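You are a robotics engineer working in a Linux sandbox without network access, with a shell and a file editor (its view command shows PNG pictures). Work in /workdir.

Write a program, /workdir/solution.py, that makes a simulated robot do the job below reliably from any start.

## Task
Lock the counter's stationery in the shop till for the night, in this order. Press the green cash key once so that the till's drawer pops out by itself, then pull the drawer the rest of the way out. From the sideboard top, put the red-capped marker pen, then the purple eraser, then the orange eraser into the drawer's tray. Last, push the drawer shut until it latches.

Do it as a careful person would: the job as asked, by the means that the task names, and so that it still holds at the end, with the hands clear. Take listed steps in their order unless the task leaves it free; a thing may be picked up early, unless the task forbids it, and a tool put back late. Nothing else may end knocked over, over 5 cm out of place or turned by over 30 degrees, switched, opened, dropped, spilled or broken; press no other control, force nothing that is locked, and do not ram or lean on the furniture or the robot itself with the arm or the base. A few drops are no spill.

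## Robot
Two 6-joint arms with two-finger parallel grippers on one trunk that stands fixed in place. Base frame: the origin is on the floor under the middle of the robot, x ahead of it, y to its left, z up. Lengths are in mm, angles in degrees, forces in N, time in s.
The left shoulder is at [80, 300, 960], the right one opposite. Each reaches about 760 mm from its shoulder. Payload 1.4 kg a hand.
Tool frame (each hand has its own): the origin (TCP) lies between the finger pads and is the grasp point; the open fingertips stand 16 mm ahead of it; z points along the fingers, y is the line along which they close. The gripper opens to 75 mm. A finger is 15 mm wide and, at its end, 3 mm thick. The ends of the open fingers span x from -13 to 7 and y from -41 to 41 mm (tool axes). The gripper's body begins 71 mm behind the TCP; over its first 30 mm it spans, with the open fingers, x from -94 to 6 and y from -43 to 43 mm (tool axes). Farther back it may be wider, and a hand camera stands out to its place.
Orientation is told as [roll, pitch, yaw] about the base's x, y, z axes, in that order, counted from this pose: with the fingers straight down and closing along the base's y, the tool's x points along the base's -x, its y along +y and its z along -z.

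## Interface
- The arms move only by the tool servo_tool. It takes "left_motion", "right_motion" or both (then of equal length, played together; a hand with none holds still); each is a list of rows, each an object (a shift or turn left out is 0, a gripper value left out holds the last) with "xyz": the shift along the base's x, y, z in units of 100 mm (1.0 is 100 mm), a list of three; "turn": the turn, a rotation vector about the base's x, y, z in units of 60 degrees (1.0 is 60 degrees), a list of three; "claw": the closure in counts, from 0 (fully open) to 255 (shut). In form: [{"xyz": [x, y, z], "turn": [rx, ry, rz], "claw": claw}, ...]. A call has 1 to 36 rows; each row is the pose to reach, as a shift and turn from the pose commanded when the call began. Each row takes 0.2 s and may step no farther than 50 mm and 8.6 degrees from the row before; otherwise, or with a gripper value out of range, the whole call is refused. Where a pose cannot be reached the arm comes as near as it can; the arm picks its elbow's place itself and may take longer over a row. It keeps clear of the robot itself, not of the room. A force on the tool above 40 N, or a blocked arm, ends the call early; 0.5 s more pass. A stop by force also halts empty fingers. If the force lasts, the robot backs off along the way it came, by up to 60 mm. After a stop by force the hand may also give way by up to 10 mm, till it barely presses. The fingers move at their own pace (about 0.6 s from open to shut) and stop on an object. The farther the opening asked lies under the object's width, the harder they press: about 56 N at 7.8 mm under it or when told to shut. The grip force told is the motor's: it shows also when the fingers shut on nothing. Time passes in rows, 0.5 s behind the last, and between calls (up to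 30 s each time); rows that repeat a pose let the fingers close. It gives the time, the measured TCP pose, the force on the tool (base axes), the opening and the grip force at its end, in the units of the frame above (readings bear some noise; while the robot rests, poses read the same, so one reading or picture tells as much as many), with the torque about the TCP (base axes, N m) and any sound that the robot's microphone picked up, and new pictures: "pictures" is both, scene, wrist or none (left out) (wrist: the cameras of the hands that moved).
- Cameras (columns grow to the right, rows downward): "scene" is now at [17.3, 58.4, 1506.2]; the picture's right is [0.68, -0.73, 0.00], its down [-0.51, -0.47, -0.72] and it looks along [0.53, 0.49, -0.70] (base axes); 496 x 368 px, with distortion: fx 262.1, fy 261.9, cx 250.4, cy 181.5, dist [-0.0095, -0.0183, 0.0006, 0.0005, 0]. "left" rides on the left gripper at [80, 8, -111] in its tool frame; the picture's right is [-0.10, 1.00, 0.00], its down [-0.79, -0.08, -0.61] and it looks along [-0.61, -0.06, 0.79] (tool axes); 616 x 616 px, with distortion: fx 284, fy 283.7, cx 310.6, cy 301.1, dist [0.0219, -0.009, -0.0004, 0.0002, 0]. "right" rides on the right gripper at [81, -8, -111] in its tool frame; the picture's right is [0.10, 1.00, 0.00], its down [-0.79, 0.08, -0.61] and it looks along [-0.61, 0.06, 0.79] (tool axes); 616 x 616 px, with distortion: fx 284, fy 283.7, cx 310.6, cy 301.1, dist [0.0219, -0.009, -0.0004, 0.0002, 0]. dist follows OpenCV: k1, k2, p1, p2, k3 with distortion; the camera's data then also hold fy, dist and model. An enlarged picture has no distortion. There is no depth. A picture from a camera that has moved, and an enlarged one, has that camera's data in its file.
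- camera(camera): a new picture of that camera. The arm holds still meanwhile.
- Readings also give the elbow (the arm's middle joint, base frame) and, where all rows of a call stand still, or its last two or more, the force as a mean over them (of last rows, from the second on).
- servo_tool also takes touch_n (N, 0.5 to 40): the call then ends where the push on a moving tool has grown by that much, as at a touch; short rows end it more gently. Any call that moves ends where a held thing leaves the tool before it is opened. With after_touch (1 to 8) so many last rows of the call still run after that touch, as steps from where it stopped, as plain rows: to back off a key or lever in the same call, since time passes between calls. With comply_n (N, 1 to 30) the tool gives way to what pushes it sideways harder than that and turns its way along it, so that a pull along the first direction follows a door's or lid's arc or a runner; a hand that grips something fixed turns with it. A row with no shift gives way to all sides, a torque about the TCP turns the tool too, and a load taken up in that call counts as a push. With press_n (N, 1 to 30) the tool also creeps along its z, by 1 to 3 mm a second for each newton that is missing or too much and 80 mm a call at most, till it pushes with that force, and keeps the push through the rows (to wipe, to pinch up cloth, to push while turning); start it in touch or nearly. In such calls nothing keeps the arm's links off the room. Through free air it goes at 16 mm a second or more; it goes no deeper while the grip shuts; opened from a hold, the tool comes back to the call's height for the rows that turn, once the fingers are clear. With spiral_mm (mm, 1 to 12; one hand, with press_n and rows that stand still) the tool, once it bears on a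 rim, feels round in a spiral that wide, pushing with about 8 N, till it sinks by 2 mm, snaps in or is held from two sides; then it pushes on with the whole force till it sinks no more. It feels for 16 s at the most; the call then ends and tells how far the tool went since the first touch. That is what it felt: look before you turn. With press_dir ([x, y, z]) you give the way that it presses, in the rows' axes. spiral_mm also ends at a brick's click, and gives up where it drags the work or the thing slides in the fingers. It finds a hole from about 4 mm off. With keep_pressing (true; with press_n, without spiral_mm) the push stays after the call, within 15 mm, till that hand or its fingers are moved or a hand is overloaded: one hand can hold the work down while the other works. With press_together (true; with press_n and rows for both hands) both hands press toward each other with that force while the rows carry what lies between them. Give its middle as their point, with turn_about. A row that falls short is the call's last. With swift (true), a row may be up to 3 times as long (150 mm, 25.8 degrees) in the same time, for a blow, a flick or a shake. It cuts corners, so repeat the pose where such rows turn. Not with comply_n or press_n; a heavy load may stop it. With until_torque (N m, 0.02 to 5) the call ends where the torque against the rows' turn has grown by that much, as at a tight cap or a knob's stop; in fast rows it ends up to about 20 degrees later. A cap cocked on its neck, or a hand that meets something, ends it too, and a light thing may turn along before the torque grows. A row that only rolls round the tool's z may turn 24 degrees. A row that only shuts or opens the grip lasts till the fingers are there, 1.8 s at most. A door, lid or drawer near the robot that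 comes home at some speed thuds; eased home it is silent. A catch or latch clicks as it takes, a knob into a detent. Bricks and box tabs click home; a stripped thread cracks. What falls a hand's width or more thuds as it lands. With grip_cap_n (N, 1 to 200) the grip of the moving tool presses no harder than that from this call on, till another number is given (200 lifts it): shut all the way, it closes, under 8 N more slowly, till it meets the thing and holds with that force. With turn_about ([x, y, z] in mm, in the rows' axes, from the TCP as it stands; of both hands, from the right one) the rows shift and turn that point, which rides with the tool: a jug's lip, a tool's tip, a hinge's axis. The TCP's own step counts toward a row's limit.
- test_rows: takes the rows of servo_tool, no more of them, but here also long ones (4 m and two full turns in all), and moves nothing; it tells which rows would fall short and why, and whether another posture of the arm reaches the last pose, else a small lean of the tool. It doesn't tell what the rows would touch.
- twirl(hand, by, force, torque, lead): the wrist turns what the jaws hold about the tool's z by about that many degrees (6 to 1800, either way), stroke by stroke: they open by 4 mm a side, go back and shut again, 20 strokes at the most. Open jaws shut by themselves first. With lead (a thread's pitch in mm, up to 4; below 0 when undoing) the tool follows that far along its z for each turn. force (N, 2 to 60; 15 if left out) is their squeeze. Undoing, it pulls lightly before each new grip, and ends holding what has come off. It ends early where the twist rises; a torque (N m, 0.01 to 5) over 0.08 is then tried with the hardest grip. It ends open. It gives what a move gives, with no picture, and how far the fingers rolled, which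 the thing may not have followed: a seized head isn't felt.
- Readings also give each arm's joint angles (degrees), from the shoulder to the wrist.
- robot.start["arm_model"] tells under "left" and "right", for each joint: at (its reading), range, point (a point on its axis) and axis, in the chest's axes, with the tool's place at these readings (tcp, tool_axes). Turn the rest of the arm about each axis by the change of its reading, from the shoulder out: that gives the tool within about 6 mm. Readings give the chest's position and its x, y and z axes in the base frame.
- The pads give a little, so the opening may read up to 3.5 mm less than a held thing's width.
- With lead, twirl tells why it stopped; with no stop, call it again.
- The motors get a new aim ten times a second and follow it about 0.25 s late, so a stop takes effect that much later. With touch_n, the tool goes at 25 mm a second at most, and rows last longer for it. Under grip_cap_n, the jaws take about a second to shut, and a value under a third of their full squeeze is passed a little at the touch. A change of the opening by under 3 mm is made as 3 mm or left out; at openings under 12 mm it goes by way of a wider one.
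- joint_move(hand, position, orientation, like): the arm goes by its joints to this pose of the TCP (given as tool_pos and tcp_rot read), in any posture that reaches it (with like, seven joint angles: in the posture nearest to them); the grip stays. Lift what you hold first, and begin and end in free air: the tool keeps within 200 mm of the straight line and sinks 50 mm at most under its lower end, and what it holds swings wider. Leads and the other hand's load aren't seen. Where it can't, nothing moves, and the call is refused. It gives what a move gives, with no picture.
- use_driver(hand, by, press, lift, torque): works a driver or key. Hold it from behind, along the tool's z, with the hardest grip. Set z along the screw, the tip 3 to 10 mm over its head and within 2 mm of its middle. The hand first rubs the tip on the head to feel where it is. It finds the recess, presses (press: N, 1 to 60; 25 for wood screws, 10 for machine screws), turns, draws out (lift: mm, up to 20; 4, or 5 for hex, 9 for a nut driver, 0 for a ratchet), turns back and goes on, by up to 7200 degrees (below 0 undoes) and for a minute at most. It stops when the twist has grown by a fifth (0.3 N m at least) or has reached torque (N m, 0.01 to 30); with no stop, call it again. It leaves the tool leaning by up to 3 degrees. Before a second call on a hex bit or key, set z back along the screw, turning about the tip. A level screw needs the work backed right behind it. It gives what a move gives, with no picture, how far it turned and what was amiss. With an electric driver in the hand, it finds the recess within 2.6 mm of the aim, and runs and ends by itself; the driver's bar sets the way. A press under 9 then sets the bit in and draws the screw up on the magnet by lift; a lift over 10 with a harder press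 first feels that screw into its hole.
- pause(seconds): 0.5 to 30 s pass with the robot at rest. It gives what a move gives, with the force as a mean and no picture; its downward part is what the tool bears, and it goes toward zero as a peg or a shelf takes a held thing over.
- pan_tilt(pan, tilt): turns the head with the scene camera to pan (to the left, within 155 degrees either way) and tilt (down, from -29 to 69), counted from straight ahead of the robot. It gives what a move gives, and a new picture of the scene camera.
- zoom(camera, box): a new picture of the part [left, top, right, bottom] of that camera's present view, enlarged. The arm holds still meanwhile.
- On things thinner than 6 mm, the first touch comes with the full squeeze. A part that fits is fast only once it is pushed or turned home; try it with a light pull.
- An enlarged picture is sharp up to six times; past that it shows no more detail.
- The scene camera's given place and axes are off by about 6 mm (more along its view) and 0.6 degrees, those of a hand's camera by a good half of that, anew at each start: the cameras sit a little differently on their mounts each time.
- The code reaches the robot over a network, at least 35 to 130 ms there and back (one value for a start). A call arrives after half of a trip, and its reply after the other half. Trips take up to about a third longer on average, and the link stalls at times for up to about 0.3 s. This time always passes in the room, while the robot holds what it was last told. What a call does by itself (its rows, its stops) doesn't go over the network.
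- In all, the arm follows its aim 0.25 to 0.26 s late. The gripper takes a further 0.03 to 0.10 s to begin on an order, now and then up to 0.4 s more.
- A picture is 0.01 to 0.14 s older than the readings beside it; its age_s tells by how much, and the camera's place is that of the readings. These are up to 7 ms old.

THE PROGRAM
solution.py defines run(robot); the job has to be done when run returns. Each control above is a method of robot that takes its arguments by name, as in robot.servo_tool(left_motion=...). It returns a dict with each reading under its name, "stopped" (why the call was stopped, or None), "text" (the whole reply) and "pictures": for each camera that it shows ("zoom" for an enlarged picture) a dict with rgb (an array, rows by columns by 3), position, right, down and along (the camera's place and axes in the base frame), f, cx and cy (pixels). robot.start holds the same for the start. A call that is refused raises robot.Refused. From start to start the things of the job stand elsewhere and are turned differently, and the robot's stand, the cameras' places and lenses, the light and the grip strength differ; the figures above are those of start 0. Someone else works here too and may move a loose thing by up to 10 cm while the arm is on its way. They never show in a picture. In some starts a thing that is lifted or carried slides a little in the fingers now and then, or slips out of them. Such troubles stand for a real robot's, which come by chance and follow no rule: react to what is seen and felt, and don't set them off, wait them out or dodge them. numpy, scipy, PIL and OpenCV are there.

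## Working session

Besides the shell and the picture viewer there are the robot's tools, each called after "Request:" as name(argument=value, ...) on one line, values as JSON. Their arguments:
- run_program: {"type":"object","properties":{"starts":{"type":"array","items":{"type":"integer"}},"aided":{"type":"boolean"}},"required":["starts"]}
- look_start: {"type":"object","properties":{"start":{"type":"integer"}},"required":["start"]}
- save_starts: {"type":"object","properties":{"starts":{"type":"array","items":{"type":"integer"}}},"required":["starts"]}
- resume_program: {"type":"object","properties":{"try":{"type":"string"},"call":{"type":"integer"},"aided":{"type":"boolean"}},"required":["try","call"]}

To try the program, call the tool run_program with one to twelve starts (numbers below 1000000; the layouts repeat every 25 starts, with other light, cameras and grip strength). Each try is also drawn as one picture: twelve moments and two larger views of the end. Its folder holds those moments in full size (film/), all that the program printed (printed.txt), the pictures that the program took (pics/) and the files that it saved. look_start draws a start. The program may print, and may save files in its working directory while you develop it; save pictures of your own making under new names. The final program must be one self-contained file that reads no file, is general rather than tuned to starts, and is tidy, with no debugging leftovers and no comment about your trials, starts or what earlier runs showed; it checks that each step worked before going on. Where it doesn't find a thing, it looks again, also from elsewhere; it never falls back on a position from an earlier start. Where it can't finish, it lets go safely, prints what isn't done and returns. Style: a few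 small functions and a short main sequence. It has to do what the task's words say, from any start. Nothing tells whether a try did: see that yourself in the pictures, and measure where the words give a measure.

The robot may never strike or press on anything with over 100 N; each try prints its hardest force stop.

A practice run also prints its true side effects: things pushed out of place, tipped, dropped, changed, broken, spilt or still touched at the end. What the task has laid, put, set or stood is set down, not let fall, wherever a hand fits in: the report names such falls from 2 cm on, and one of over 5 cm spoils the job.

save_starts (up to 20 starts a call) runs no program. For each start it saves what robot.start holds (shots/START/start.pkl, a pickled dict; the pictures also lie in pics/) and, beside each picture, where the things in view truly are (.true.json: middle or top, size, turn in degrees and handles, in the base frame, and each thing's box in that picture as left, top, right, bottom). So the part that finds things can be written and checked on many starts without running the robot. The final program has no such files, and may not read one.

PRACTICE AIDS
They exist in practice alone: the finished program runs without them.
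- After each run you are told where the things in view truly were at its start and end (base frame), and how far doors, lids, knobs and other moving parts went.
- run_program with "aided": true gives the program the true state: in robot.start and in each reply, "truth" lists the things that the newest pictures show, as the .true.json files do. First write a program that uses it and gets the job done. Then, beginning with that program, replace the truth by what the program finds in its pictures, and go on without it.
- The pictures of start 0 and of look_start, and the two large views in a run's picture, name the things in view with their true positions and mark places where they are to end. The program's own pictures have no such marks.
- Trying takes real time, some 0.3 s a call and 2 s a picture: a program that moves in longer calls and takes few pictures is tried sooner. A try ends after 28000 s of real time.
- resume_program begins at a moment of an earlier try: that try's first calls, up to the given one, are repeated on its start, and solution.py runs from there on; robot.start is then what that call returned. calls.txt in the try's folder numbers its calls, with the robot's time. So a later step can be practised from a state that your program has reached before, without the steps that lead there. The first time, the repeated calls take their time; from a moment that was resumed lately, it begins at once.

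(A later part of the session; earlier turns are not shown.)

```bash
cd /workdir; ls runs | tail -20; for d in runs/009_*; do echo == $d; grep -v '^      \.' $d/log.txt; done; wc -l src/*.py solution.py
```

```text
003_start16
004_start16
005_start5
006_start4
007_start11
007_start12
007_start14
007_start22
007_start8
007_start9
008_start11
008_start22
009_start108
009_start112
009_start122
== runs/009_start108
   travel (0, 0) 0.0
   travel (0, 0) 0.0
TILL [ 703.2 -335.9  800. ] -1.5246521815730745
SURVEY drawer 6.0
   seen marker pen [-119.4  405.1    9. ] 156 0.91 base [594.7  72.3 809. ]
   seen purple eraser [-190.5  265.7    6. ] -83 0.96 base [519.8 -65.1 806. ]
   seen orange eraser [ -6.8 216.2   6. ] -160 0.88 base [ 702.2 -119.5  806. ]
PRESS Plan(cost=np.float64(0.5944985858934038), hand='right', values=array([-14.5,  41.4,   0. ,  -0.1,   0. ]))
   travel (0, 0) 0.0
   close_in 85 (array([-19.7,  10.8,   7.8]), np.float64(-0.2), np.float64(1.0))
   close_in 40 (array([-23.6,  12.1,   5. ]), np.float64(-0.6), np.float64(0.99))
PRESS Plan(cost=np.float64(0.5246621815853999), hand='right', values=array([-13.7,  36.7,   0. ,  -0.1,   0. ]))
   travel (0, 0) 0.0
   close_in 85 (array([ 3.6, -0.8,  8.6]), np.float64(-0.4), np.float64(0.99))
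   close_in 40 (array([ 1.8, -1.2,  8.5]), np.float64(-0.2), np.float64(0.99))
   pressed -1.6585224096847924 True
   travel (0, 0) 0.0
SURVEY drawer 111.0
   seen marker pen [-119.4  405.     9. ] 156 0.91 base [572.9  83.  809. ]
   seen purple eraser [-190.7  266.1    6. ] -82 0.95 base [497.9 -54.  806. ]
   seen orange eraser [ -6.9 216.2   6. ] -160 0.88 base [ 680.3 -108.7  806. ]
PULL Plan(cost=np.float64(1.0156194233474239e-13), hand='right', values=array([ 0. , -0.3, 10. , -0. ]))
   travel (0, 0) 0.0
   gripped 16.0 [ 5.4 -0.7 -3.4]
   pulled -1.6015905980368477
   travel (0, 0) 0.0
SURVEY drawer 159.0
   seen marker pen [-119.3  405.2    9. ] 156 0.9 base [573.   83.1 809. ]
   seen purple eraser [-190.3  265.6    6. ] -82 0.96 base [498.3 -54.4 806. ]
   seen orange eraser [ -6.7 216.2   6. ] -160 0.88 base [ 680.6 -108.8  806. ]
CARRY marker pen Plan(cost=np.float64(2.087757190534282), hand='right', values=array([ -12.8,   47. ,    9.8,   -0.1,   36. , -266.1,   56.6,   88. ,   47. ,    0.5]))
   travel (0, 4) 0.0
   close_in 85 (array([ 9.5, 11.6, 12. ]), np.float64(-2.1), np.float64(0.93))
   close_in 40 (array([12.3, 12.9, 20.3]), np.float64(-1.7), np.float64(0.92))
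   touched -5.098354576348129 [ 2.8 -1.1 -7.3] width 15.5
   travel (4, 14) 0.0
   laid -21.924787969650993 [  0.7   0.7 -21.9]
   travel (0, 0) 0.0
SURVEY drawer 158.0
   seen marker pen [-233.2   71.8   25. ] -92 0.84 base [ 450.2 -247.1  825. ]
   seen purple eraser [-190.6  265.9    6. ] -82 0.95 base [498.  -54.1 806. ]
   seen orange eraser [ -6.6 216.1   6. ] -160 0.88 base [ 680.6 -108.8  806. ]
CARRY purple eraser Plan(cost=np.float64(0.3161122822665601), hand='right', values=array([  97.9,    6.9,   -3.4,   -0.1,   35.8, -270.5,  -78.2,   -0.7,   10.3,   -1.7]))
   travel (0, 4) 0.0
   close_in 85 (array([12.2,  5.8,  5.8]), np.float64(-2.5), np.float64(0.92))
   close_in 40 (array([11.5,  4.3,  5.8]), np.float64(-2.3), np.float64(0.88))
   touched -3.5661316813576605 [-4.8 -0.6 -2.5] width 20.9
   travel (14, 0) 0.0
   laid 8.348875335627326 [ 0.1 -0.2  8.3]
   travel (0, 0) 0.0
SURVEY drawer 158.0
   seen marker pen [-233.4   71.7   25. ] -92 0.84 base [ 450.1 -247.1  825. ]
   seen purple eraser [-265.9  -74.6   22. ] -182 0.94 base [ 413.6 -392.5  822. ]
   seen orange eraser [ -7.1 216.1   6. ] -161 0.88 base [ 680.1 -108.8  806. ]
CARRY orange eraser Plan(cost=np.float64(6.988834681087616), hand='right', values=array([   8.7,   47.3,  -14.4,    0. ,   14.6, -262.2,  -17.4,   -3.4,   38.2,   -1.7]))
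  detour Plan(cost=np.float64(7.294236108850816), hand='right', values=array([   8.4,   47.8,  -14. ,    0. ,   14.1, -145. ,  225.1,  -31.7,   47.5,   -1.3]))
   travel (0, 8) 0.0
   close_in 85 (array([10.4,  5.7,  8.4]), np.float64(-0.9), np.float64(0.76))
   close_in 40 (array([11.7,  3.8,  6.6]), np.float64(-0.4), np.float64(0.74))
   touched 7.717966977852484 [6.3 1.8 8.8] width 21.2
   travel (14, 0) 0.0
   laid 2.4377690922427746 [ 4.  -0.8  2.4]
   travel (0, 0) 0.0
SURVEY drawer 158.0
   seen marker pen [-233.    71.8   25. ] -93 0.84 base [ 450.5 -247.1  825. ]
   seen purple eraser [-265.9  -74.6   22. ] -182 0.93 base [ 413.7 -392.5  822. ]
   seen orange eraser [-261.   -16.6   22. ] -176 0.86 base [ 420.2 -334.7  822. ]
PUSH Plan(cost=np.float64(1.9742199163006378), hand='left', values=array([110. , -17. ,  61.9]))
   travel (0, 0) 0.0
   pushed -3.076479444136722 True
   travel (4, 0) 0.0
SURVEY drawer 5.0
== runs/009_start112
   travel (0, 0) 0.0
   travel (0, 0) 0.0
TILL [ 782.4 -107.9  800. ] 0.19846017415008488
SURVEY drawer -3.0
   seen marker pen [-138.   367.5    9. ] 58 0.89 base [643.2 259.1 809. ]
   seen purple eraser [-147.4  246.     6. ] -165 0.9 base [634.2 137.6 806. ]
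   seen orange eraser [-62.9 266.    6. ] 88 0.9 base [718.5 157.9 806. ]
PRESS Plan(cost=np.float64(0.8450311102837771), hand='right', values=array([ 6.9, 54.3,  0. , -0.2, -0. ]))
   travel (0, 0) 0.0
   close_in 85 (array([  0.6, -13.5,  -3.5]), np.float64(1.1), np.float64(0.96))
   close_in 40 (array([  1.2, -14.7,  -3.6]), np.float64(1.2), np.float64(0.95))
PRESS Plan(cost=np.float64(0.8431131574487837), hand='right', values=array([ 5.6, 54.2,  0. , -0.2, -0. ]))
   travel (0, 0) 0.0
   close_in 85 (array([-1. ,  0.2, -3. ]), np.float64(0.9), np.float64(0.96))
   close_in 40 (array([-1.4,  0.9, -2.9]), np.float64(1.4), np.float64(0.94))
   pressed 6.085060855081679 True
   travel (0, 0) 0.0
SURVEY drawer 98.0
   seen marker pen [-138.1  367.5    9. ] 58 0.89 base [642.8 245.3 809. ]
   seen purple eraser [-147.2  246.     6. ] -165 0.9 base [634.2 123.8 806. ]
   seen orange eraser [-62.9 266.    6. ] 90 0.9 base [718.4 144.2 806. ]
PULL Plan(cost=np.float64(0.08706380619988113), hand='right', values=array([-3.8,  0.5, 19.3, -1.2]))
   travel (0, 0) 0.0
   gripped 16.1 [-0.6  0.1 -2.5]
   pulled 1.7020336325397212
   travel (0, 0) 0.0
SURVEY drawer 145.0
   seen marker pen [-137.8  367.6    9. ] 58 0.9 base [643.1 245.5 809. ]
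   seen purple eraser [-147.3  245.9    6. ] -165 0.9 base [634.  123.8 806. ]
   seen orange eraser [-62.8 266.    6. ] 90 0.91 base [718.4 144.1 806. ]
CARRY marker pen Plan(cost=np.float64(1.0758236165172066), hand='left', values=array([  53.7,   45.6,   -3.5,   -0. ,   35.9, -256.4,   57.2,  -80.9,   46. ,   -0.9]))
   travel (0, 0) 0.0
   close_in 85 (array([ 0.1, 14.2,  1.6]), np.float64(-1.0), np.float64(0.85))
   close_in 40 (array([ 1.5, 19.4,  1.7]), np.float64(-1.2), np.float64(0.87))
   touched -1.8744278354869266 [-5.9  4.9 -4.1] width 15.6
   travel (4, 14) 0.0
   laid 49.99753806207616 [14.5 -0.8 50. ]
   travel (14, 0) 0.0
   laid 1.2255721645130961 [2.9 0.6 1.2]
   travel (0, 0) 0.0
SURVEY drawer 136.0
   seen marker pen [-138.5  370.9    9. ] 54 0.89 base [642.4 248.8 809. ]
   seen purple eraser [-147.5  245.9    6. ] -165 0.9 base [633.9 123.7 806. ]
   seen orange eraser [-62.9 265.9   6. ] 88 0.9 base [718.3 144.  806. ]
CARRY marker pen Plan(cost=np.float64(1.1947002266114919), hand='left', values=array([  51.3,   45.3,   -1. ,   -0.2,   35.2, -248. ,   54.2,  -85.7,   45.9,    3.4]))
   travel (0, 0) 0.0
   close_in 85 (array([ 2.2, 13.8, -1.5]), np.float64(-1.0), np.float64(0.83))
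   close_in 40 (array([ 4.6, 19.3, -2.7]), np.float64(-1.0), np.float64(0.85))
   touched 1.8891452170138336 [ 3.4 -0.5  2.4] width 15.4
   travel (0, 22) 0.0
   laid 12.792502356706109 [ 0.1 -3.9 12.8]
   travel (0, 0) 0.0
SURVEY drawer 135.0
   seen marker pen [-240.4   76.    25. ] -85 0.91 base [541.5 -46.5 825. ]
   seen purple eraser [-147.2  245.9    6. ] -165 0.9 base [634.1 123.7 806. ]
   seen orange eraser [-62.8 266.1   6. ] 90 0.9 base [718.5 144.2 806. ]
CARRY purple eraser Plan(cost=np.float64(1.957372448608438), hand='left', values=array([  14. ,   40.5,   -1.3,    0. ,   34.4, -251.4,  -16.4,  -23.3,   42.9,  -16. ]))
   travel (0, 0) 0.0
   close_in 85 (array([ 6.8,  9.7, -0.7]), np.float64(-0.6), np.float64(0.65))
   close_in 40 (array([10.2, 12.3, -2.1]), np.float64(-0.7), np.float64(0.57))
   touched 2.3284674653476714 [5.2 2.2 2.2] width 20.7
   travel (8, 8) 0.0
   laid 10.647608040054365 [ 1.7 -1.5 10.6]
   travel (0, 0) 0.0
SURVEY drawer 135.0
   seen marker pen [-241.3   76.    25. ] -87 0.9 base [540.6 -46.5 825. ]
   seen purple eraser [-251.6   -4.7   22. ] 152 0.86 base [ 530.6 -127.2  822. ]
   seen orange eraser [-62.8 265.9   6. ] 88 0.9 base [718.4 144.1 806. ]
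CARRY orange eraser Plan(cost=np.float64(7.887188513329329), hand='left', values=array([  -2.9,   49.4,   -0.5,   -0.1,   35.5, -242.8,   76.3,  -45.7,   36.5,    5.1]))
  detour Plan(cost=np.float64(10.20510516871937), hand='left', values=array([  -3. ,   49.7,   -0.3,   -0. ,   35.9, -145. ,  419.5,   21.7,   45.2,   -0.3]))
   travel (0, 0) 0.0
   close_in 85 (array([8.5, 7.5, 2.5]), np.float64(-1.1), np.float64(0.87))
   close_in 40 (array([11.4,  9.9,  0.5]), np.float64(-0.7), np.float64(0.83))
   touched 1.3990483025772846 [5.1 0.1 1. ] width 61.0
   travel (8, 8) 0.0
   laid 14.623641646924625 [ 7.7 -3.  14.6]
   travel (0, 0) 0.0
SURVEY drawer 130.0
   seen marker pen [-235.7   74.9   25. ] -86 0.91 base [546.3 -47.5 825. ]
   seen purple eraser [-247.8   -4.1   22. ] 152 0.84 base [ 534.4 -126.6  822. ]
   seen orange eraser [-204.6   80.3   22. ] 90 0.92 base [577.3 -42.  822. ]
PUSH Plan(cost=np.float64(0.15628152713540697), hand='right', values=array([ 0. ,  0. , 56.7]))
   travel (0, 0) 0.0
   pushed 3.1092843056809727 True
   travel (0, 0) 0.0
SURVEY drawer -3.0
== runs/009_start122
   travel (0, 0) 0.0
   travel (0, 0) 0.0
TILL [768.2 249.9 800. ] 44.922281157826774
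SURVEY drawer -4.0
   seen marker pen [-80.6 362.    9. ] 98 0.91 base [455.5 449.3 809. ]
   seen purple eraser [-171.1  283.2    6. ] 116 0.9 base [447.  329.7 806. ]
   seen orange eraser [-143.8  194.1    6. ] 40 0.84 base [529.3 285.8 806. ]
PRESS Plan(cost=np.float64(3.0980546361540475), hand='left', values=array([  2.3,  72.8, -46.9,  -5.5,  -3.1]))
   travel (0, 4) 0.0
   close_in 85 (array([ 8.1,  9. , -6.5]), np.float64(-3.1), np.float64(0.9))
   close_in 40 (array([11.2,  7.8, -6.7]), np.float64(-2.6), np.float64(0.81))
PRESS Plan(cost=np.float64(4.3089481752208), hand='left', values=array([  2.2,  73.6, -48.7,  -8.5,  -2.6]))
   travel (0, 0) 0.0
   close_in 85 (array([ 0.7,  1.5, -7.4]), np.float64(-2.6), np.float64(0.91))
   close_in 40 (array([ 2.7,  1.2, -7.4]), np.float64(-2.5), np.float64(0.83))
   pressed 0.5283503418739883 True
   travel (4, 0) 0.0
SURVEY drawer 97.0
   seen marker pen [-80.5 362.    9. ] 98 0.91 base [469.5 458.4 809. ]
   seen purple eraser [-171.3  283.2    6. ] 116 0.91 base [460.8 338.5 806. ]
   seen orange eraser [-143.9  194.     6. ] 40 0.83 base [543.2 294.7 806. ]
PULL Plan(cost=np.float64(0.2625610346036184), hand='left', values=array([30.1, -0.3, 27.7,  0.3]))
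   travel (0, 0) 0.0
   gripped 16.1 [-0.4 -0.6 -1.1]
   pulled 1.1688328759817137
   travel (0, 0) 0.0
SURVEY drawer 144.0
   seen marker pen [-80.8 361.9   9. ] 98 0.91 base [469.3 458.1 809. ]
   seen purple eraser [-171.2  283.2    6. ] 116 0.9 base [460.9 338.6 806. ]
   seen orange eraser [-143.8  194.     6. ] 40 0.84 base [543.3 294.8 806. ]
CARRY marker pen Plan(cost=np.float64(0.34993981491134485), hand='left', values=array([  98.3,   23.5,   -1. ,   -0.1,   35.9, -257.9,   57.6,  -44.4,   24.2,    1.4]))
   travel (0, 0) 0.0
   close_in 85 (array([-18. ,  -3.1,   3.3]), np.float64(-2.2), np.float64(0.93))
   close_in 40 (array([-15.8,  -3.2,   2.5]), np.float64(-2.4), np.float64(0.92))
   touched -2.5548811001017384 [-10.2  -2.2  -4.2] width 15.6
   travel (8, 8) 0.0
   laid -3.7256298767563294 [ 0.5 -0.4 -3.7]
   travel (0, 0) 0.0
SURVEY drawer 144.0
   seen marker pen [-263.5   64.1   25. ] -41 0.76 base [550.3 118.3 825. ]
   seen purple eraser [-171.1  283.2    6. ] 116 0.9 base [460.9 338.6 806. ]
   seen orange eraser [-143.9  194.2    6. ] 40 0.83 base [543.1 294.9 806. ]
CARRY purple eraser Plan(cost=np.float64(0.9099170275233488), hand='left', values=array([ -64.5,   41. ,    0.2,   -0. ,   36. , -260.7,  -44.1,  -44.8,   44.8,    0.4]))
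   travel (0, 0) 0.0
   close_in 85 (array([-9.2, -6.7, -5.6]), np.float64(-1.3), np.float64(0.75))
   close_in 40 (array([-7.7, -8.5, -4.9]), np.float64(-1.8), np.float64(0.63))
   touched -0.20264695646119435 [-1.2 -3.   1.1] width 20.9
   travel (14, 8) 0.0
   laid 1.8199491970075314 [ 2.3 -1.3  1.8]
   travel (0, 0) 0.0
SURVEY drawer 144.0
   seen marker pen [-263.5   63.9   25. ] -41 0.76 base [550.3 118.1 825. ]
   seen purple eraser [-266.   -41.5   22. ] 138 0.85 base [623.1  41.7 822. ]
   seen orange eraser [-143.9  194.     6. ] 40 0.83 base [543.2 294.7 806. ]
CARRY orange eraser Plan(cost=np.float64(5.6669479820280335), hand='left', values=array([ -48.4,   46.1,    0.9,   -0. ,   35.6, -243.9,   13.8,   25.2,   43.8,  -16.2]))
  detour Plan(cost=np.float64(4.147731135585824), hand='left', values=array([-48.4,  46.1,   0.3,  -0. ,  36. , -96.8, 412.2,  91.7,  45. ,   0.3]))
   travel (0, 0) 0.0
   close_in 85 (array([-6.5, -0.2, -6.8]), np.float64(-1.4), np.float64(0.9))
   close_in 40 (array([-6.6, -2. , -5.1]), np.float64(-0.4), np.float64(0.87))
   touched -1.627672742637401 [ 4.  -1.8 -1.2] width 61.4
   travel (22, 0) 0.23
   laid 1.7444381734871968 [ 2.8 -0.8  1.7]
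   travel (0, 0) 0.0
SURVEY drawer 141.0
   seen marker pen [-262.    63.3   25. ] -45 0.79 base [551.8 118.8 825. ]
   seen purple eraser [-263.3  -41.1   22. ] 140 0.85 base [624.6  43.9 822. ]
   seen orange eraser [-229.8    3.6   22. ] 127 0.83 base [616.8  99.2 822. ]
PUSH Plan(cost=np.float64(0.25540297079873536), hand='left', values=array([31.1, -2.3, 57.3]))
   travel (0, 0) 0.0
   pushed 3.2941462498732115 True
   travel (4, 0) 0.0
SURVEY drawer -4.0
   76 src/a_head.py
  112 src/b_kin.py
  211 src/c_world.py
  159 src/d_vision.py
  128 src/e_arm.py
  244 src/f_job.py
   12 src/z_dev.py
  942 solution.py
 1884 total
```

```bash
cd /workdir; cat src/a_head.py src/b_kin.py src/c_world.py
```

```text
"""Lock the stationery in the shop till: open the drawer, put three things in, shut it.

The head camera finds the till and the things, a search over hand poses picks a hand and a way to
reach each place, the hand camera corrects the last stretch, and heights are found by touch.
Lengths are in mm and angles in degrees. A pose is (TCP position, tool axes) in the base frame.
"""
import itertools
from collections import namedtuple

import cv2
import numpy as np
from scipy.optimize import differential_evolution, minimize
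from scipy.spatial.transform import Rotation

# The arms: heading, shoulder, elbow, wrist pitch, wrist yaw, roll.
SIDE = {'left': 1, 'right': -1}
UPPER_ARM, FOREARM, FOREARM_BEND, WRIST, HAND, CRANK = 264.0, 252.3, 13.76, 73.9, 166.4, 43.9
JOINT_RANGE = np.array([[-148, -88, 2, -88, -88, -118], [148, 118, 160, 88, 88, 118]])
PARKED = np.array([85, -10, 90, 80, 0, 0])
UP = np.array([0.0, 0.0, 1.0])
DOWN = np.diag([-1.0, 1.0, -1.0])

# The hand in tool axes: a finger's outline (x, thickness, z) and the rest as balls (x, y, z, radius).
FINGER = np.array([(6, 0, 16), (-4, 3, 16), (6, 3, 16), (6, 6, 0), (6, 12, -15), (6, 20, -30), (6, 28, -45),
                   (6, 28, -62), (-20, 6, 1), (-36, 12, -14), (-54, 20, -29), (-75, 26, -42), (-94, 28, -52),
                   (-22, 20, -30), (-20, 28, -47), (-48, 28, -47)], float)
PALM = np.array([(x, y, -74, 7) for x in (0, -30, -60, -88) for y in (-37, 37)]
                + [(0, 0, -74, 7), (-85, 0, -90, 14), (-44, 0, -105, 30), (-44, 0, -140, 32),
                   (-44, 0, -170, 42), (15, 0, -111, 7), (45, 0, -111, 7)], float)
FINGERTIP = np.array([2.0, 0.0, 16.0])
CAMERA, SIGHT = np.array([80.0, 0.0, -111.0]), np.array([-0.17, 0.0, 0.98])
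PINCH = np.array([0.0, 0.0, 10.0])
FULL_OPENING, HOVER = 75, 85

# The till in its own axes: x into the till, y to its left, z up from the middle of its foot.
TOP_Z = 800.0
KEY_TOP, KEY_X, KEY_PITCH = 138, -70, 56
DECK_X, FOOT_TOP = -150, 90
CASH_KEY = np.array([KEY_X, -2 * KEY_PITCH, KEY_TOP], float)
TRAVEL, FRONT_X, FRONT_THICKNESS, FRONT_BOTTOM, FRONT_TOP = 150, -182, 10, 11, 84
TRAY_X, TRAY_Y, TRAY_FLOOR = (-171, -61), 145, 16
SPACE_X, SPACE_Y = (-186, 200), (170, 560)

# Colours as (hue, its spread, least saturation), and what is looked for as convex parts of these colours.
HUES = {'red': (-1, 14, 0.55), 'orange': (24, 10, 0.66), 'amber': (42, 12, 0.55), 'green': (130, 45, 0.22),
        'blue': (235, 35, 0.25), 'purple': (285, 36, 0.26)}
Thing = namedtuple('Thing', 'size model')


def block(x, y, z):
    return np.array(list(itertools.product(x, y, z)), float)


def rod(x, radius):
    return np.array([(end, radius * np.cos(a), radius * np.sin(a)) for end in x for a in np.arange(12) * np.pi / 6])


def eraser(colour):
    return Thing((62, 22, 12), ((colour, block((-30, 8), (-11.3, 11.3), (-5.5, 5.5))),
                                ('white', block((8, 30), (-10.4, 10.4), (-5.7, 5.7))),
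                                ('white', block((-30.5, -30), (-10, 10), (-5, 5)))))


KEYS = (('green', block((-18.6, 18.6), (-18.6, 18.6), (-8.5, 0))), ('amber', block((-18.6, 18.6), (37.4, 74.6), (-8.5, 0))))
PEN = Thing((135, 18, 18), (('red', rod((-67, -19), 9)), ('white', rod((-19, 60), 8.4)), ('red', rod((60, 67), 8.4))))
THINGS = {'marker pen': PEN, 'purple eraser': eraser('purple'), 'orange eraser': eraser('orange')}

Sighting = namedtuple('Sighting', 'place yaw share')
Box = namedtuple('Box', 'centre half yaw margin')
Plan = namedtuple('Plan', 'cost hand values')


class Failed(Exception):
    """A step of the job could not be done."""


# ---------------------------------------------------------------- geometry

def turn(axes, *angles):
    """Rotation(s) about the named moving axes, one after the other."""
    total = np.eye(3)
    for axis, angle in zip(axes, angles):
        cross = np.cross(np.eye(3), np.eye(3)['XYZ'.index(axis)])
        angle = np.radians(angle)[..., None, None]
        total = total @ (np.eye(3) + np.sin(angle) * cross + (1 - np.cos(angle)) * (cross @ cross))
    return total


def tool_axes(heading, tilt, lean):
    """Fingers tilted from straight down toward the heading, closing across it at a slope of lean."""
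    return turn('ZXY', heading, lean, -tilt) @ DOWN


def wrap(angle, period=360):
    return (angle + period / 2) % period - period / 2


def corners(size):
    return np.array(list(itertools.product((-0.5, 0.5), repeat=3))) * size


def shoulder(hand):
    return np.array([60.0, 300.0 * SIDE[hand], 960.0])


def forward(hand, joints):
    heading, upper, elbow, pitch, yaw, roll = np.moveaxis(joints, -1, 0)
    links = ((20, 90), (UPPER_ARM, upper), (FOREARM, upper + elbow - FOREARM_BEND), (WRIST, upper + elbow + pitch))
    wrist = shoulder(hand) + sum(length * turn('ZY', heading, angle)[..., 2] for length, angle in links)
    axes = turn('ZY', heading, upper + elbow + pitch) @ turn('XZ', yaw, roll)
    return wrist + axes @ [CRANK, 0, HAND], axes


def inverse(hand, place, axes):
    """Joint angles for the pose(s), and how far the elbow could still stretch."""
    x, y, z = np.moveaxis(place - axes @ [CRANK, 0, HAND] - shoulder(hand), -1, 0)
    heading = np.degrees(np.arctan2(y, x))
    local = turn('Z', -heading) @ axes
    pitch = np.arctan2(local[..., 0, 2], local[..., 2, 2]) % (2 * np.pi)
    yaw = -np.arcsin(np.clip(local[..., 1, 2], -1, 1))
    roll = np.arctan2(local[..., 1, 0], local[..., 1, 1])
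    out, up = np.hypot(x, y) - 20 - WRIST * np.sin(pitch), z - WRIST * np.cos(pitch)
    span = np.hypot(out, up)
    elbow = np.arccos(np.clip((span ** 2 - UPPER_ARM ** 2 - FOREARM ** 2) / (2 * UPPER_ARM * FOREARM), -1, 1))
    upper = np.arctan2(out, up) - np.arctan2(FOREARM * np.sin(elbow), UPPER_ARM + FOREARM * np.cos(elbow))
    angles = np.degrees(np.stack([np.radians(heading), upper, elbow, pitch - upper - elbow, yaw, roll], -1))
    return angles + [0, 0, FOREARM_BEND, -FOREARM_BEND, 0, 0], UPPER_ARM + FOREARM - span


def carried(place, axes, points):
    """Points given in the axes of the pose(s), in the base frame."""
    return place[..., None, :] + points @ np.swapaxes(axes, -1, -2)


def finger_points(opening):
    right = FINGER + np.multiply.outer(opening, [[0, 0.5, 0]])
    return np.concatenate([right, right * [1, -1, 1]], -2)


def hand_balls(hand, place, axes, opening):
    """Centres and radii of balls that cover the fingers, the hand, its camera and the wrist."""
    palm = np.vstack([PALM, (80, 8 * SIDE[hand], -111, 13)])
    joints = inverse(hand, place, axes)[0]
    link = turn('ZY', joints[..., 0], joints[..., 1:4].sum(-1))
    wrist = carried(place - axes @ [CRANK, 0, HAND], link, np.array([(-70, 0, 0), (0, 0, -WRIST)]))
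    centres = np.concatenate([carried(place, axes, finger_points(opening)), carried(place, axes, palm[:, :3]), wrist], -2)
    return centres, np.r_[np.zeros(2 * len(FINGER)), palm[:, 3], 45, 50]


def gaps(centres, radii, boxes):
    """The least distance from the balls to each box, as a share of the margin that it asks for."""
    x, y, z = np.moveaxis(centres, -1, 0).astype(np.float32)
    shares = []
    for centre, half, yaw, margin in boxes:
        cos, sin = float(np.cos(np.radians(yaw))), float(np.sin(np.radians(yaw)))
        dx, dy, dz = x - float(centre[0]), y - float(centre[1]), z - float(centre[2])
        a, b, c = (abs(d) - float(h) for d, h in zip((cos * dx + sin * dy, cos * dy - sin * dx, dz), half))
        outside = np.sqrt(np.maximum(a, 0) ** 2 + np.maximum(b, 0) ** 2 + np.maximum(c, 0) ** 2)
        shares.append((outside + np.minimum(np.maximum(np.maximum(a, b), c), 0) - radii).min(-1) / margin)
    return np.stack(shares, -1)


def penalty(share):
    """Nothing while a margin is kept, a little as it shrinks and much when it is all but gone."""
    return 2 * np.clip(1 - share, 0, 1) ** 2 + 30 * np.maximum(0.2 - share, 0)


def strain(hand, place, axes, opening, boxes, floor=TOP_Z):
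    """How near the pose(s) are to the arm's limits, to the boxes and, fingers apart, to the floor."""
    joints, stretch = inverse(hand, place, axes)
    room = np.minimum(joints - JOINT_RANGE[0], JOINT_RANGE[1] - joints).min(-1)
    centres, radii = hand_balls(hand, place, axes, opening)
    height = (centres[..., 2] - radii)[..., radii > 0].min(-1) - floor
    return (penalty(stretch / 25) + penalty(room / 15) + penalty(height / 25)
            + penalty(gaps(centres, radii, boxes)).sum(-1))


def search(cost, bounds, hands=SIDE, rounds=60):
    """The hand and the values within the bounds for which cost(hand, *values) is least."""
    plans = []
    for hand in hands:
        best = differential_evolution(lambda values: cost(hand, *values), bounds, popsize=20, maxiter=rounds, tol=0,
                                      strategy='randtobest1bin', recombination=0.9, vectorized=True,
                                      updating='deferred', polish=False, seed=0)
        plans.append(Plan(best.fun, hand, best.x))
    return min(plans)


# ---------------------------------------------------------------- what stands on the sideboard

class Counter:
    """The till's place, its drawer, and the boxes that the hands have to keep off."""

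    def __init__(self, origin, yaw):
        self.origin, self.yaw, self.axes = origin, yaw, turn('Z', yaw)
        self.drawer = 0.0
        self.things = {}
        self.clutter = []

    def at(self, x, y, z):
        return self.origin + np.stack(np.broadcast_arrays(x, y, z), -1) @ self.axes.T

    def local(self, point):
        return (point - self.origin) @ self.axes

    def box(self, x, y, z, margin=20):
        return Box(self.at(np.mean(x), np.mean(y), np.mean(z)), np.ptp([x, y, z], axis=1) / 2, self.yaw, margin)

    def till(self):
        """Foot, key deck, the keys but the cash key, and display."""
        return [self.box((-170, 170), (-165, 165), (0, 90)), self.box((-150, 165), (-155, 155), (90, 125), 15),
                self.box((-90, -50), (-76, 132), (125, KEY_TOP)), self.box((50, 165), (-155, 155), (125, 205))]

    def cash_key(self):
        return self.box((-90, -50), (-132, -92), (125, KEY_TOP))

    def drawer_front(self, out):
        return self.box((FRONT_X - out, FRONT_X + FRONT_THICKNESS - out), (-163, 163), (0, FRONT_TOP))

    def drawer_walls(self, out):
        """The tray's two sides, and the part of the drawer behind it."""
        front, back = TRAY_X[0] - out, TRAY_X[1] - out
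        return [self.box((front, back), (side * TRAY_Y, side * (TRAY_Y + 7)), (0, 66)) for side in (1, -1)] + [
            self.box((back, TRAY_X[1]), (-TRAY_Y - 7, TRAY_Y + 7), (0, 66))]

    def tray(self):
        return self.box(np.subtract(TRAY_X, self.drawer), (-TRAY_Y, TRAY_Y), (TRAY_FLOOR, 60))

    def in_tray(self, thing):
        ends = thing.centre + np.outer([-1, 1], turn('Z', thing.yaw)[:, 0]) * (thing.half[0] - 12)
        return np.all(abs((ends - self.tray().centre) @ self.axes)[:, :2] < self.tray().half[:2])

    def loose(self, but=None):
        return self.clutter + [box for name, box in self.things.items() if name != but]

    def everything(self, but=None):
        return (self.till() + [self.cash_key(), self.drawer_front(self.drawer)] + self.drawer_walls(self.drawer)
                + self.loose(but))


# ---------------------------------------------------------------- choosing the hand's poses

def by_tip(tip, axes):
    return tip - axes @ FINGERTIP, axes


def backed_off(pose, distance=50):
    """The pose from which to come in: above it and a little behind."""
    place, axes = pose
    way = UP - 0.4 * axes[..., 2]
    return place + distance * way / np.linalg.norm(way, axis=-1, keepdims=True), axes


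def plan_press(counter):
    """Shut fingertips on the cash key, with room for the key's stroke and the drawer's jump."""
    boxes = counter.till() + counter.loose() + [counter.box((FRONT_X - TRAVEL, -170), (-163, 163), (0, FRONT_TOP))]

    def pose(heading, tilt, roll, dx, dy):
        axes = tool_axes(heading, tilt, 0) @ turn('Z', roll)
        return by_tip(counter.at(*CASH_KEY) + np.stack([dx, dy, 0 * dx], -1), axes)

    def cost(hand, heading, tilt, roll, dx, dy):
        place, axes = pose(heading, tilt, roll, dx, dy)
        return (strain(hand, place - 3 * UP, axes, 0, boxes) + strain(hand, *backed_off((place, axes)), 0, boxes)
                + ((tilt - 25) / 60) ** 2 + (roll / 150) ** 2 + (dx ** 2 + dy ** 2) / 10 ** 2)

    plan = search(cost, [(-120, 120), (0, 80), (-110, 110), (-9, 9), (-9, 9)])
    return plan, pose(*plan.values)


def plan_pull(counter, opening):
    """Fingers astride the top edge of the drawer's front."""
    def pose(out, y, heading, tilt, lean):
        axes = tool_axes(counter.yaw + 90 * np.sign(heading), tilt, lean)
        return by_tip(counter.at(FRONT_X + FRONT_THICKNESS / 2 - out, y, FRONT_TOP - 25), axes)

    def cost(hand, y, heading, tilt, lean):
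        return (sum(strain(hand, *pose(out, y, heading, tilt, lean), opening, counter.till() + counter.drawer_walls(out))
                    for out in (counter.drawer, TRAVEL))
                + strain(hand, *backed_off(pose(counter.drawer, y, heading, tilt, lean)), opening, counter.till())
                + (y / 120) ** 2 + ((tilt - 10) / 40) ** 2 + (lean / 8) ** 2)

    plan = search(cost, [(-110, 110), (-1, 1), (-10, 45), (-12, 12)])
    return plan, pose(counter.drawer, *plan.values)


def plan_push(counter):
    """Shut fingertips against the drawer's face, from wide open to a little past shut."""
    def pose(out, y, swivel, tilt):
        return by_tip(counter.at(FRONT_X - out, y, 55), tool_axes(counter.yaw + swivel, tilt, 0))

    def cost(hand, y, swivel, tilt):
        return (sum(strain(hand, *pose(out, y, swivel, tilt), 0, counter.till()[1:] + counter.loose(), TOP_Z - 20)
                    for out in (counter.drawer + 40, -25))
                + (y / 120) ** 2 + (swivel / 25) ** 2 + ((tilt - 55) / 10) ** 2)

    plan = search(cost, [(-110, 110), (-35, 35), (48, 65)])
    return plan, pose(counter.drawer, *plan.values)


def plan_look(counter, point):
    """A hand's camera over the point, looking down as steeply as it can."""
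    def pose(heading, tilt, distance):
        axes = tool_axes(heading, tilt, 0)
        return point - axes @ CAMERA - distance[..., None] * (axes @ SIGHT), axes

    def cost(hand, heading, tilt, distance):
        return (strain(hand, *pose(heading, tilt, distance), FULL_OPENING, counter.everything(), TOP_Z + 100)
                + ((tilt + 10) / 30) ** 2 + ((distance - 260) / 60) ** 2)

    plan = search(cost, [(-120, 120), (-10, 50), (230, 330)])
    return plan, pose(*plan.values)


Grasp = namedtuple('Grasp', 'pose opening width load cost')


def resting(pinch, axes, points, floor):
    """The pose with the pinch over that place and the lowest of the tool's points on the floor."""
    place = pinch - axes @ PINCH
    return place + np.multiply.outer(floor - carried(place, axes, points)[..., 2].min(-1), UP), axes


def grasp_on(lying, heading, tilt, lean, shift, spare):
    """A pinch across a thing or, if it is short enough, from end to end; it turns in line with the jaws."""
    length, breadth, height = 2 * lying.half
    endwise = (abs(wrap(heading - lying.yaw, 180)) > 55) & (length < FULL_OPENING - 10)
    skew = wrap(heading - lying.yaw - 90 * endwise, 180)
    along, width = np.where(endwise, breadth, length), np.where(endwise, length, breadth)
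    offset = shift * (along / 2 - 8)
    axes = tool_axes(heading, tilt, lean)
    pinch = lying.centre + turn('Z', heading - skew)[..., 0] * offset[..., None]
    pose = resting(pinch, axes, finger_points(width), lying.centre[2] - height / 2)
    outline = np.array(list(itertools.product(np.linspace(-0.5, 0.5, 7), (-0.5, 0.5), (-0.5, 0.5))))
    size = np.stack(np.broadcast_arrays(along, width, height), -1)
    middle = pinch - turn('Z', heading)[..., 0] * offset[..., None]
    load = (carried(middle, turn('Z', heading), outline * size[..., None, :]) - pose[0][..., None, :]) @ axes
    opening = np.minimum(width + spare + 40 * abs(np.sin(np.radians(skew))), FULL_OPENING)
    cost = ((tilt - 10) / 60) ** 2 + (lean * width / 220) ** 2 + (skew / np.where(endwise, 10, 16)) ** 2
    cost += (shift / 0.6) ** 2 + 2.5 * endwise + ((36 - spare) / 18) ** 2
    return Grasp(pose, opening, width, load, cost)


def laid_at(counter, grasp, floor, x, y, heading, tilt, lean):
    """The pose that rests the held thing on the floor with its middle at x, y of the till."""
    axes = tool_axes(heading, tilt, lean)
    pinch = counter.at(x, y, 0) + (axes @ (PINCH - grasp.load.mean(-2))[..., None])[..., 0]
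    return resting(pinch, axes, np.concatenate([grasp.load, finger_points(grasp.width)], -2), floor)


def taking_cost(hand, lying, grasp, boxes):
    floor = lying.centre[2] - lying.half[2]
    return grasp.cost + sum(strain(hand, *pose, grasp.opening, boxes, floor)
                            for pose in (grasp.pose, backed_off(grasp.pose))) / 1.5


def laying_cost(hand, grasp, pose, floor, boxes):
    load = carried(*pose, grasp.load)
    fall = load[..., 2].mean(-1) - floor - np.ptp(carried(*grasp.pose, grasp.load)[..., 2], axis=-1) / 2
    return ((fall / 10) ** 2 + penalty(gaps(load, 0, boxes)).sum(-1)
            + sum(strain(hand, *p, np.minimum(grasp.width + 14, FULL_OPENING), boxes, floor)
                  for p in (pose, (pose[0] + 45 * UP, pose[1]), (pose[0] + 90 * UP, pose[1]))) / 2)


GRASP_BOUNDS = [(-170, 170), (-20, 58), (-20, 20), (-1, 1), (14, 36)]
LAY_BOUNDS = [(-170, 170), (-20, 55), (-25, 25)]


def tray_site(counter):
    middle = np.mean(TRAY_X) - counter.drawer
    return TOP_Z + TRAY_FLOOR, [(middle - 22, middle + 22), (-105, 105)], lambda x, y: ((x - middle) / 25) ** 2


def handy_site(counter):
    """The sideboard beside the till, best where a hand reaches both it and the tray with ease."""
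    tray = counter.at(np.mean(TRAY_X) - counter.drawer, 60, 0)

    def stretch(x, y):
        return np.min([sum(np.maximum(np.linalg.norm((place - shoulder(hand))[..., :2], axis=-1) - 500, 0)
                           for place in (counter.at(x, y, 0), tray)) for hand in SIDE], 0) / 25

    return TOP_Z, [(-145, -40), (225, 420)], stretch


def plan_carry(counter, name, site):
    """A grasp and a place to lay the thing, chosen together since the grasp limits the laying."""
    lying, boxes = counter.things[name], counter.everything(but=name)
    floor, area, site_cost = site

    def cost(hand, *values):
        grasp = grasp_on(lying, *values[:5])
        pose = laid_at(counter, grasp, floor, *values[5:])
        return (taking_cost(hand, lying, grasp, boxes) + laying_cost(hand, grasp, pose, floor, boxes)
                + site_cost(*values[5:7]) + (values[9] / 20) ** 2)

    near = [hand for hand in SIDE if np.linalg.norm(lying.centre - shoulder(hand)) < 760] or SIDE
    return search(cost, GRASP_BOUNDS + area + LAY_BOUNDS, near, rounds=100)
```

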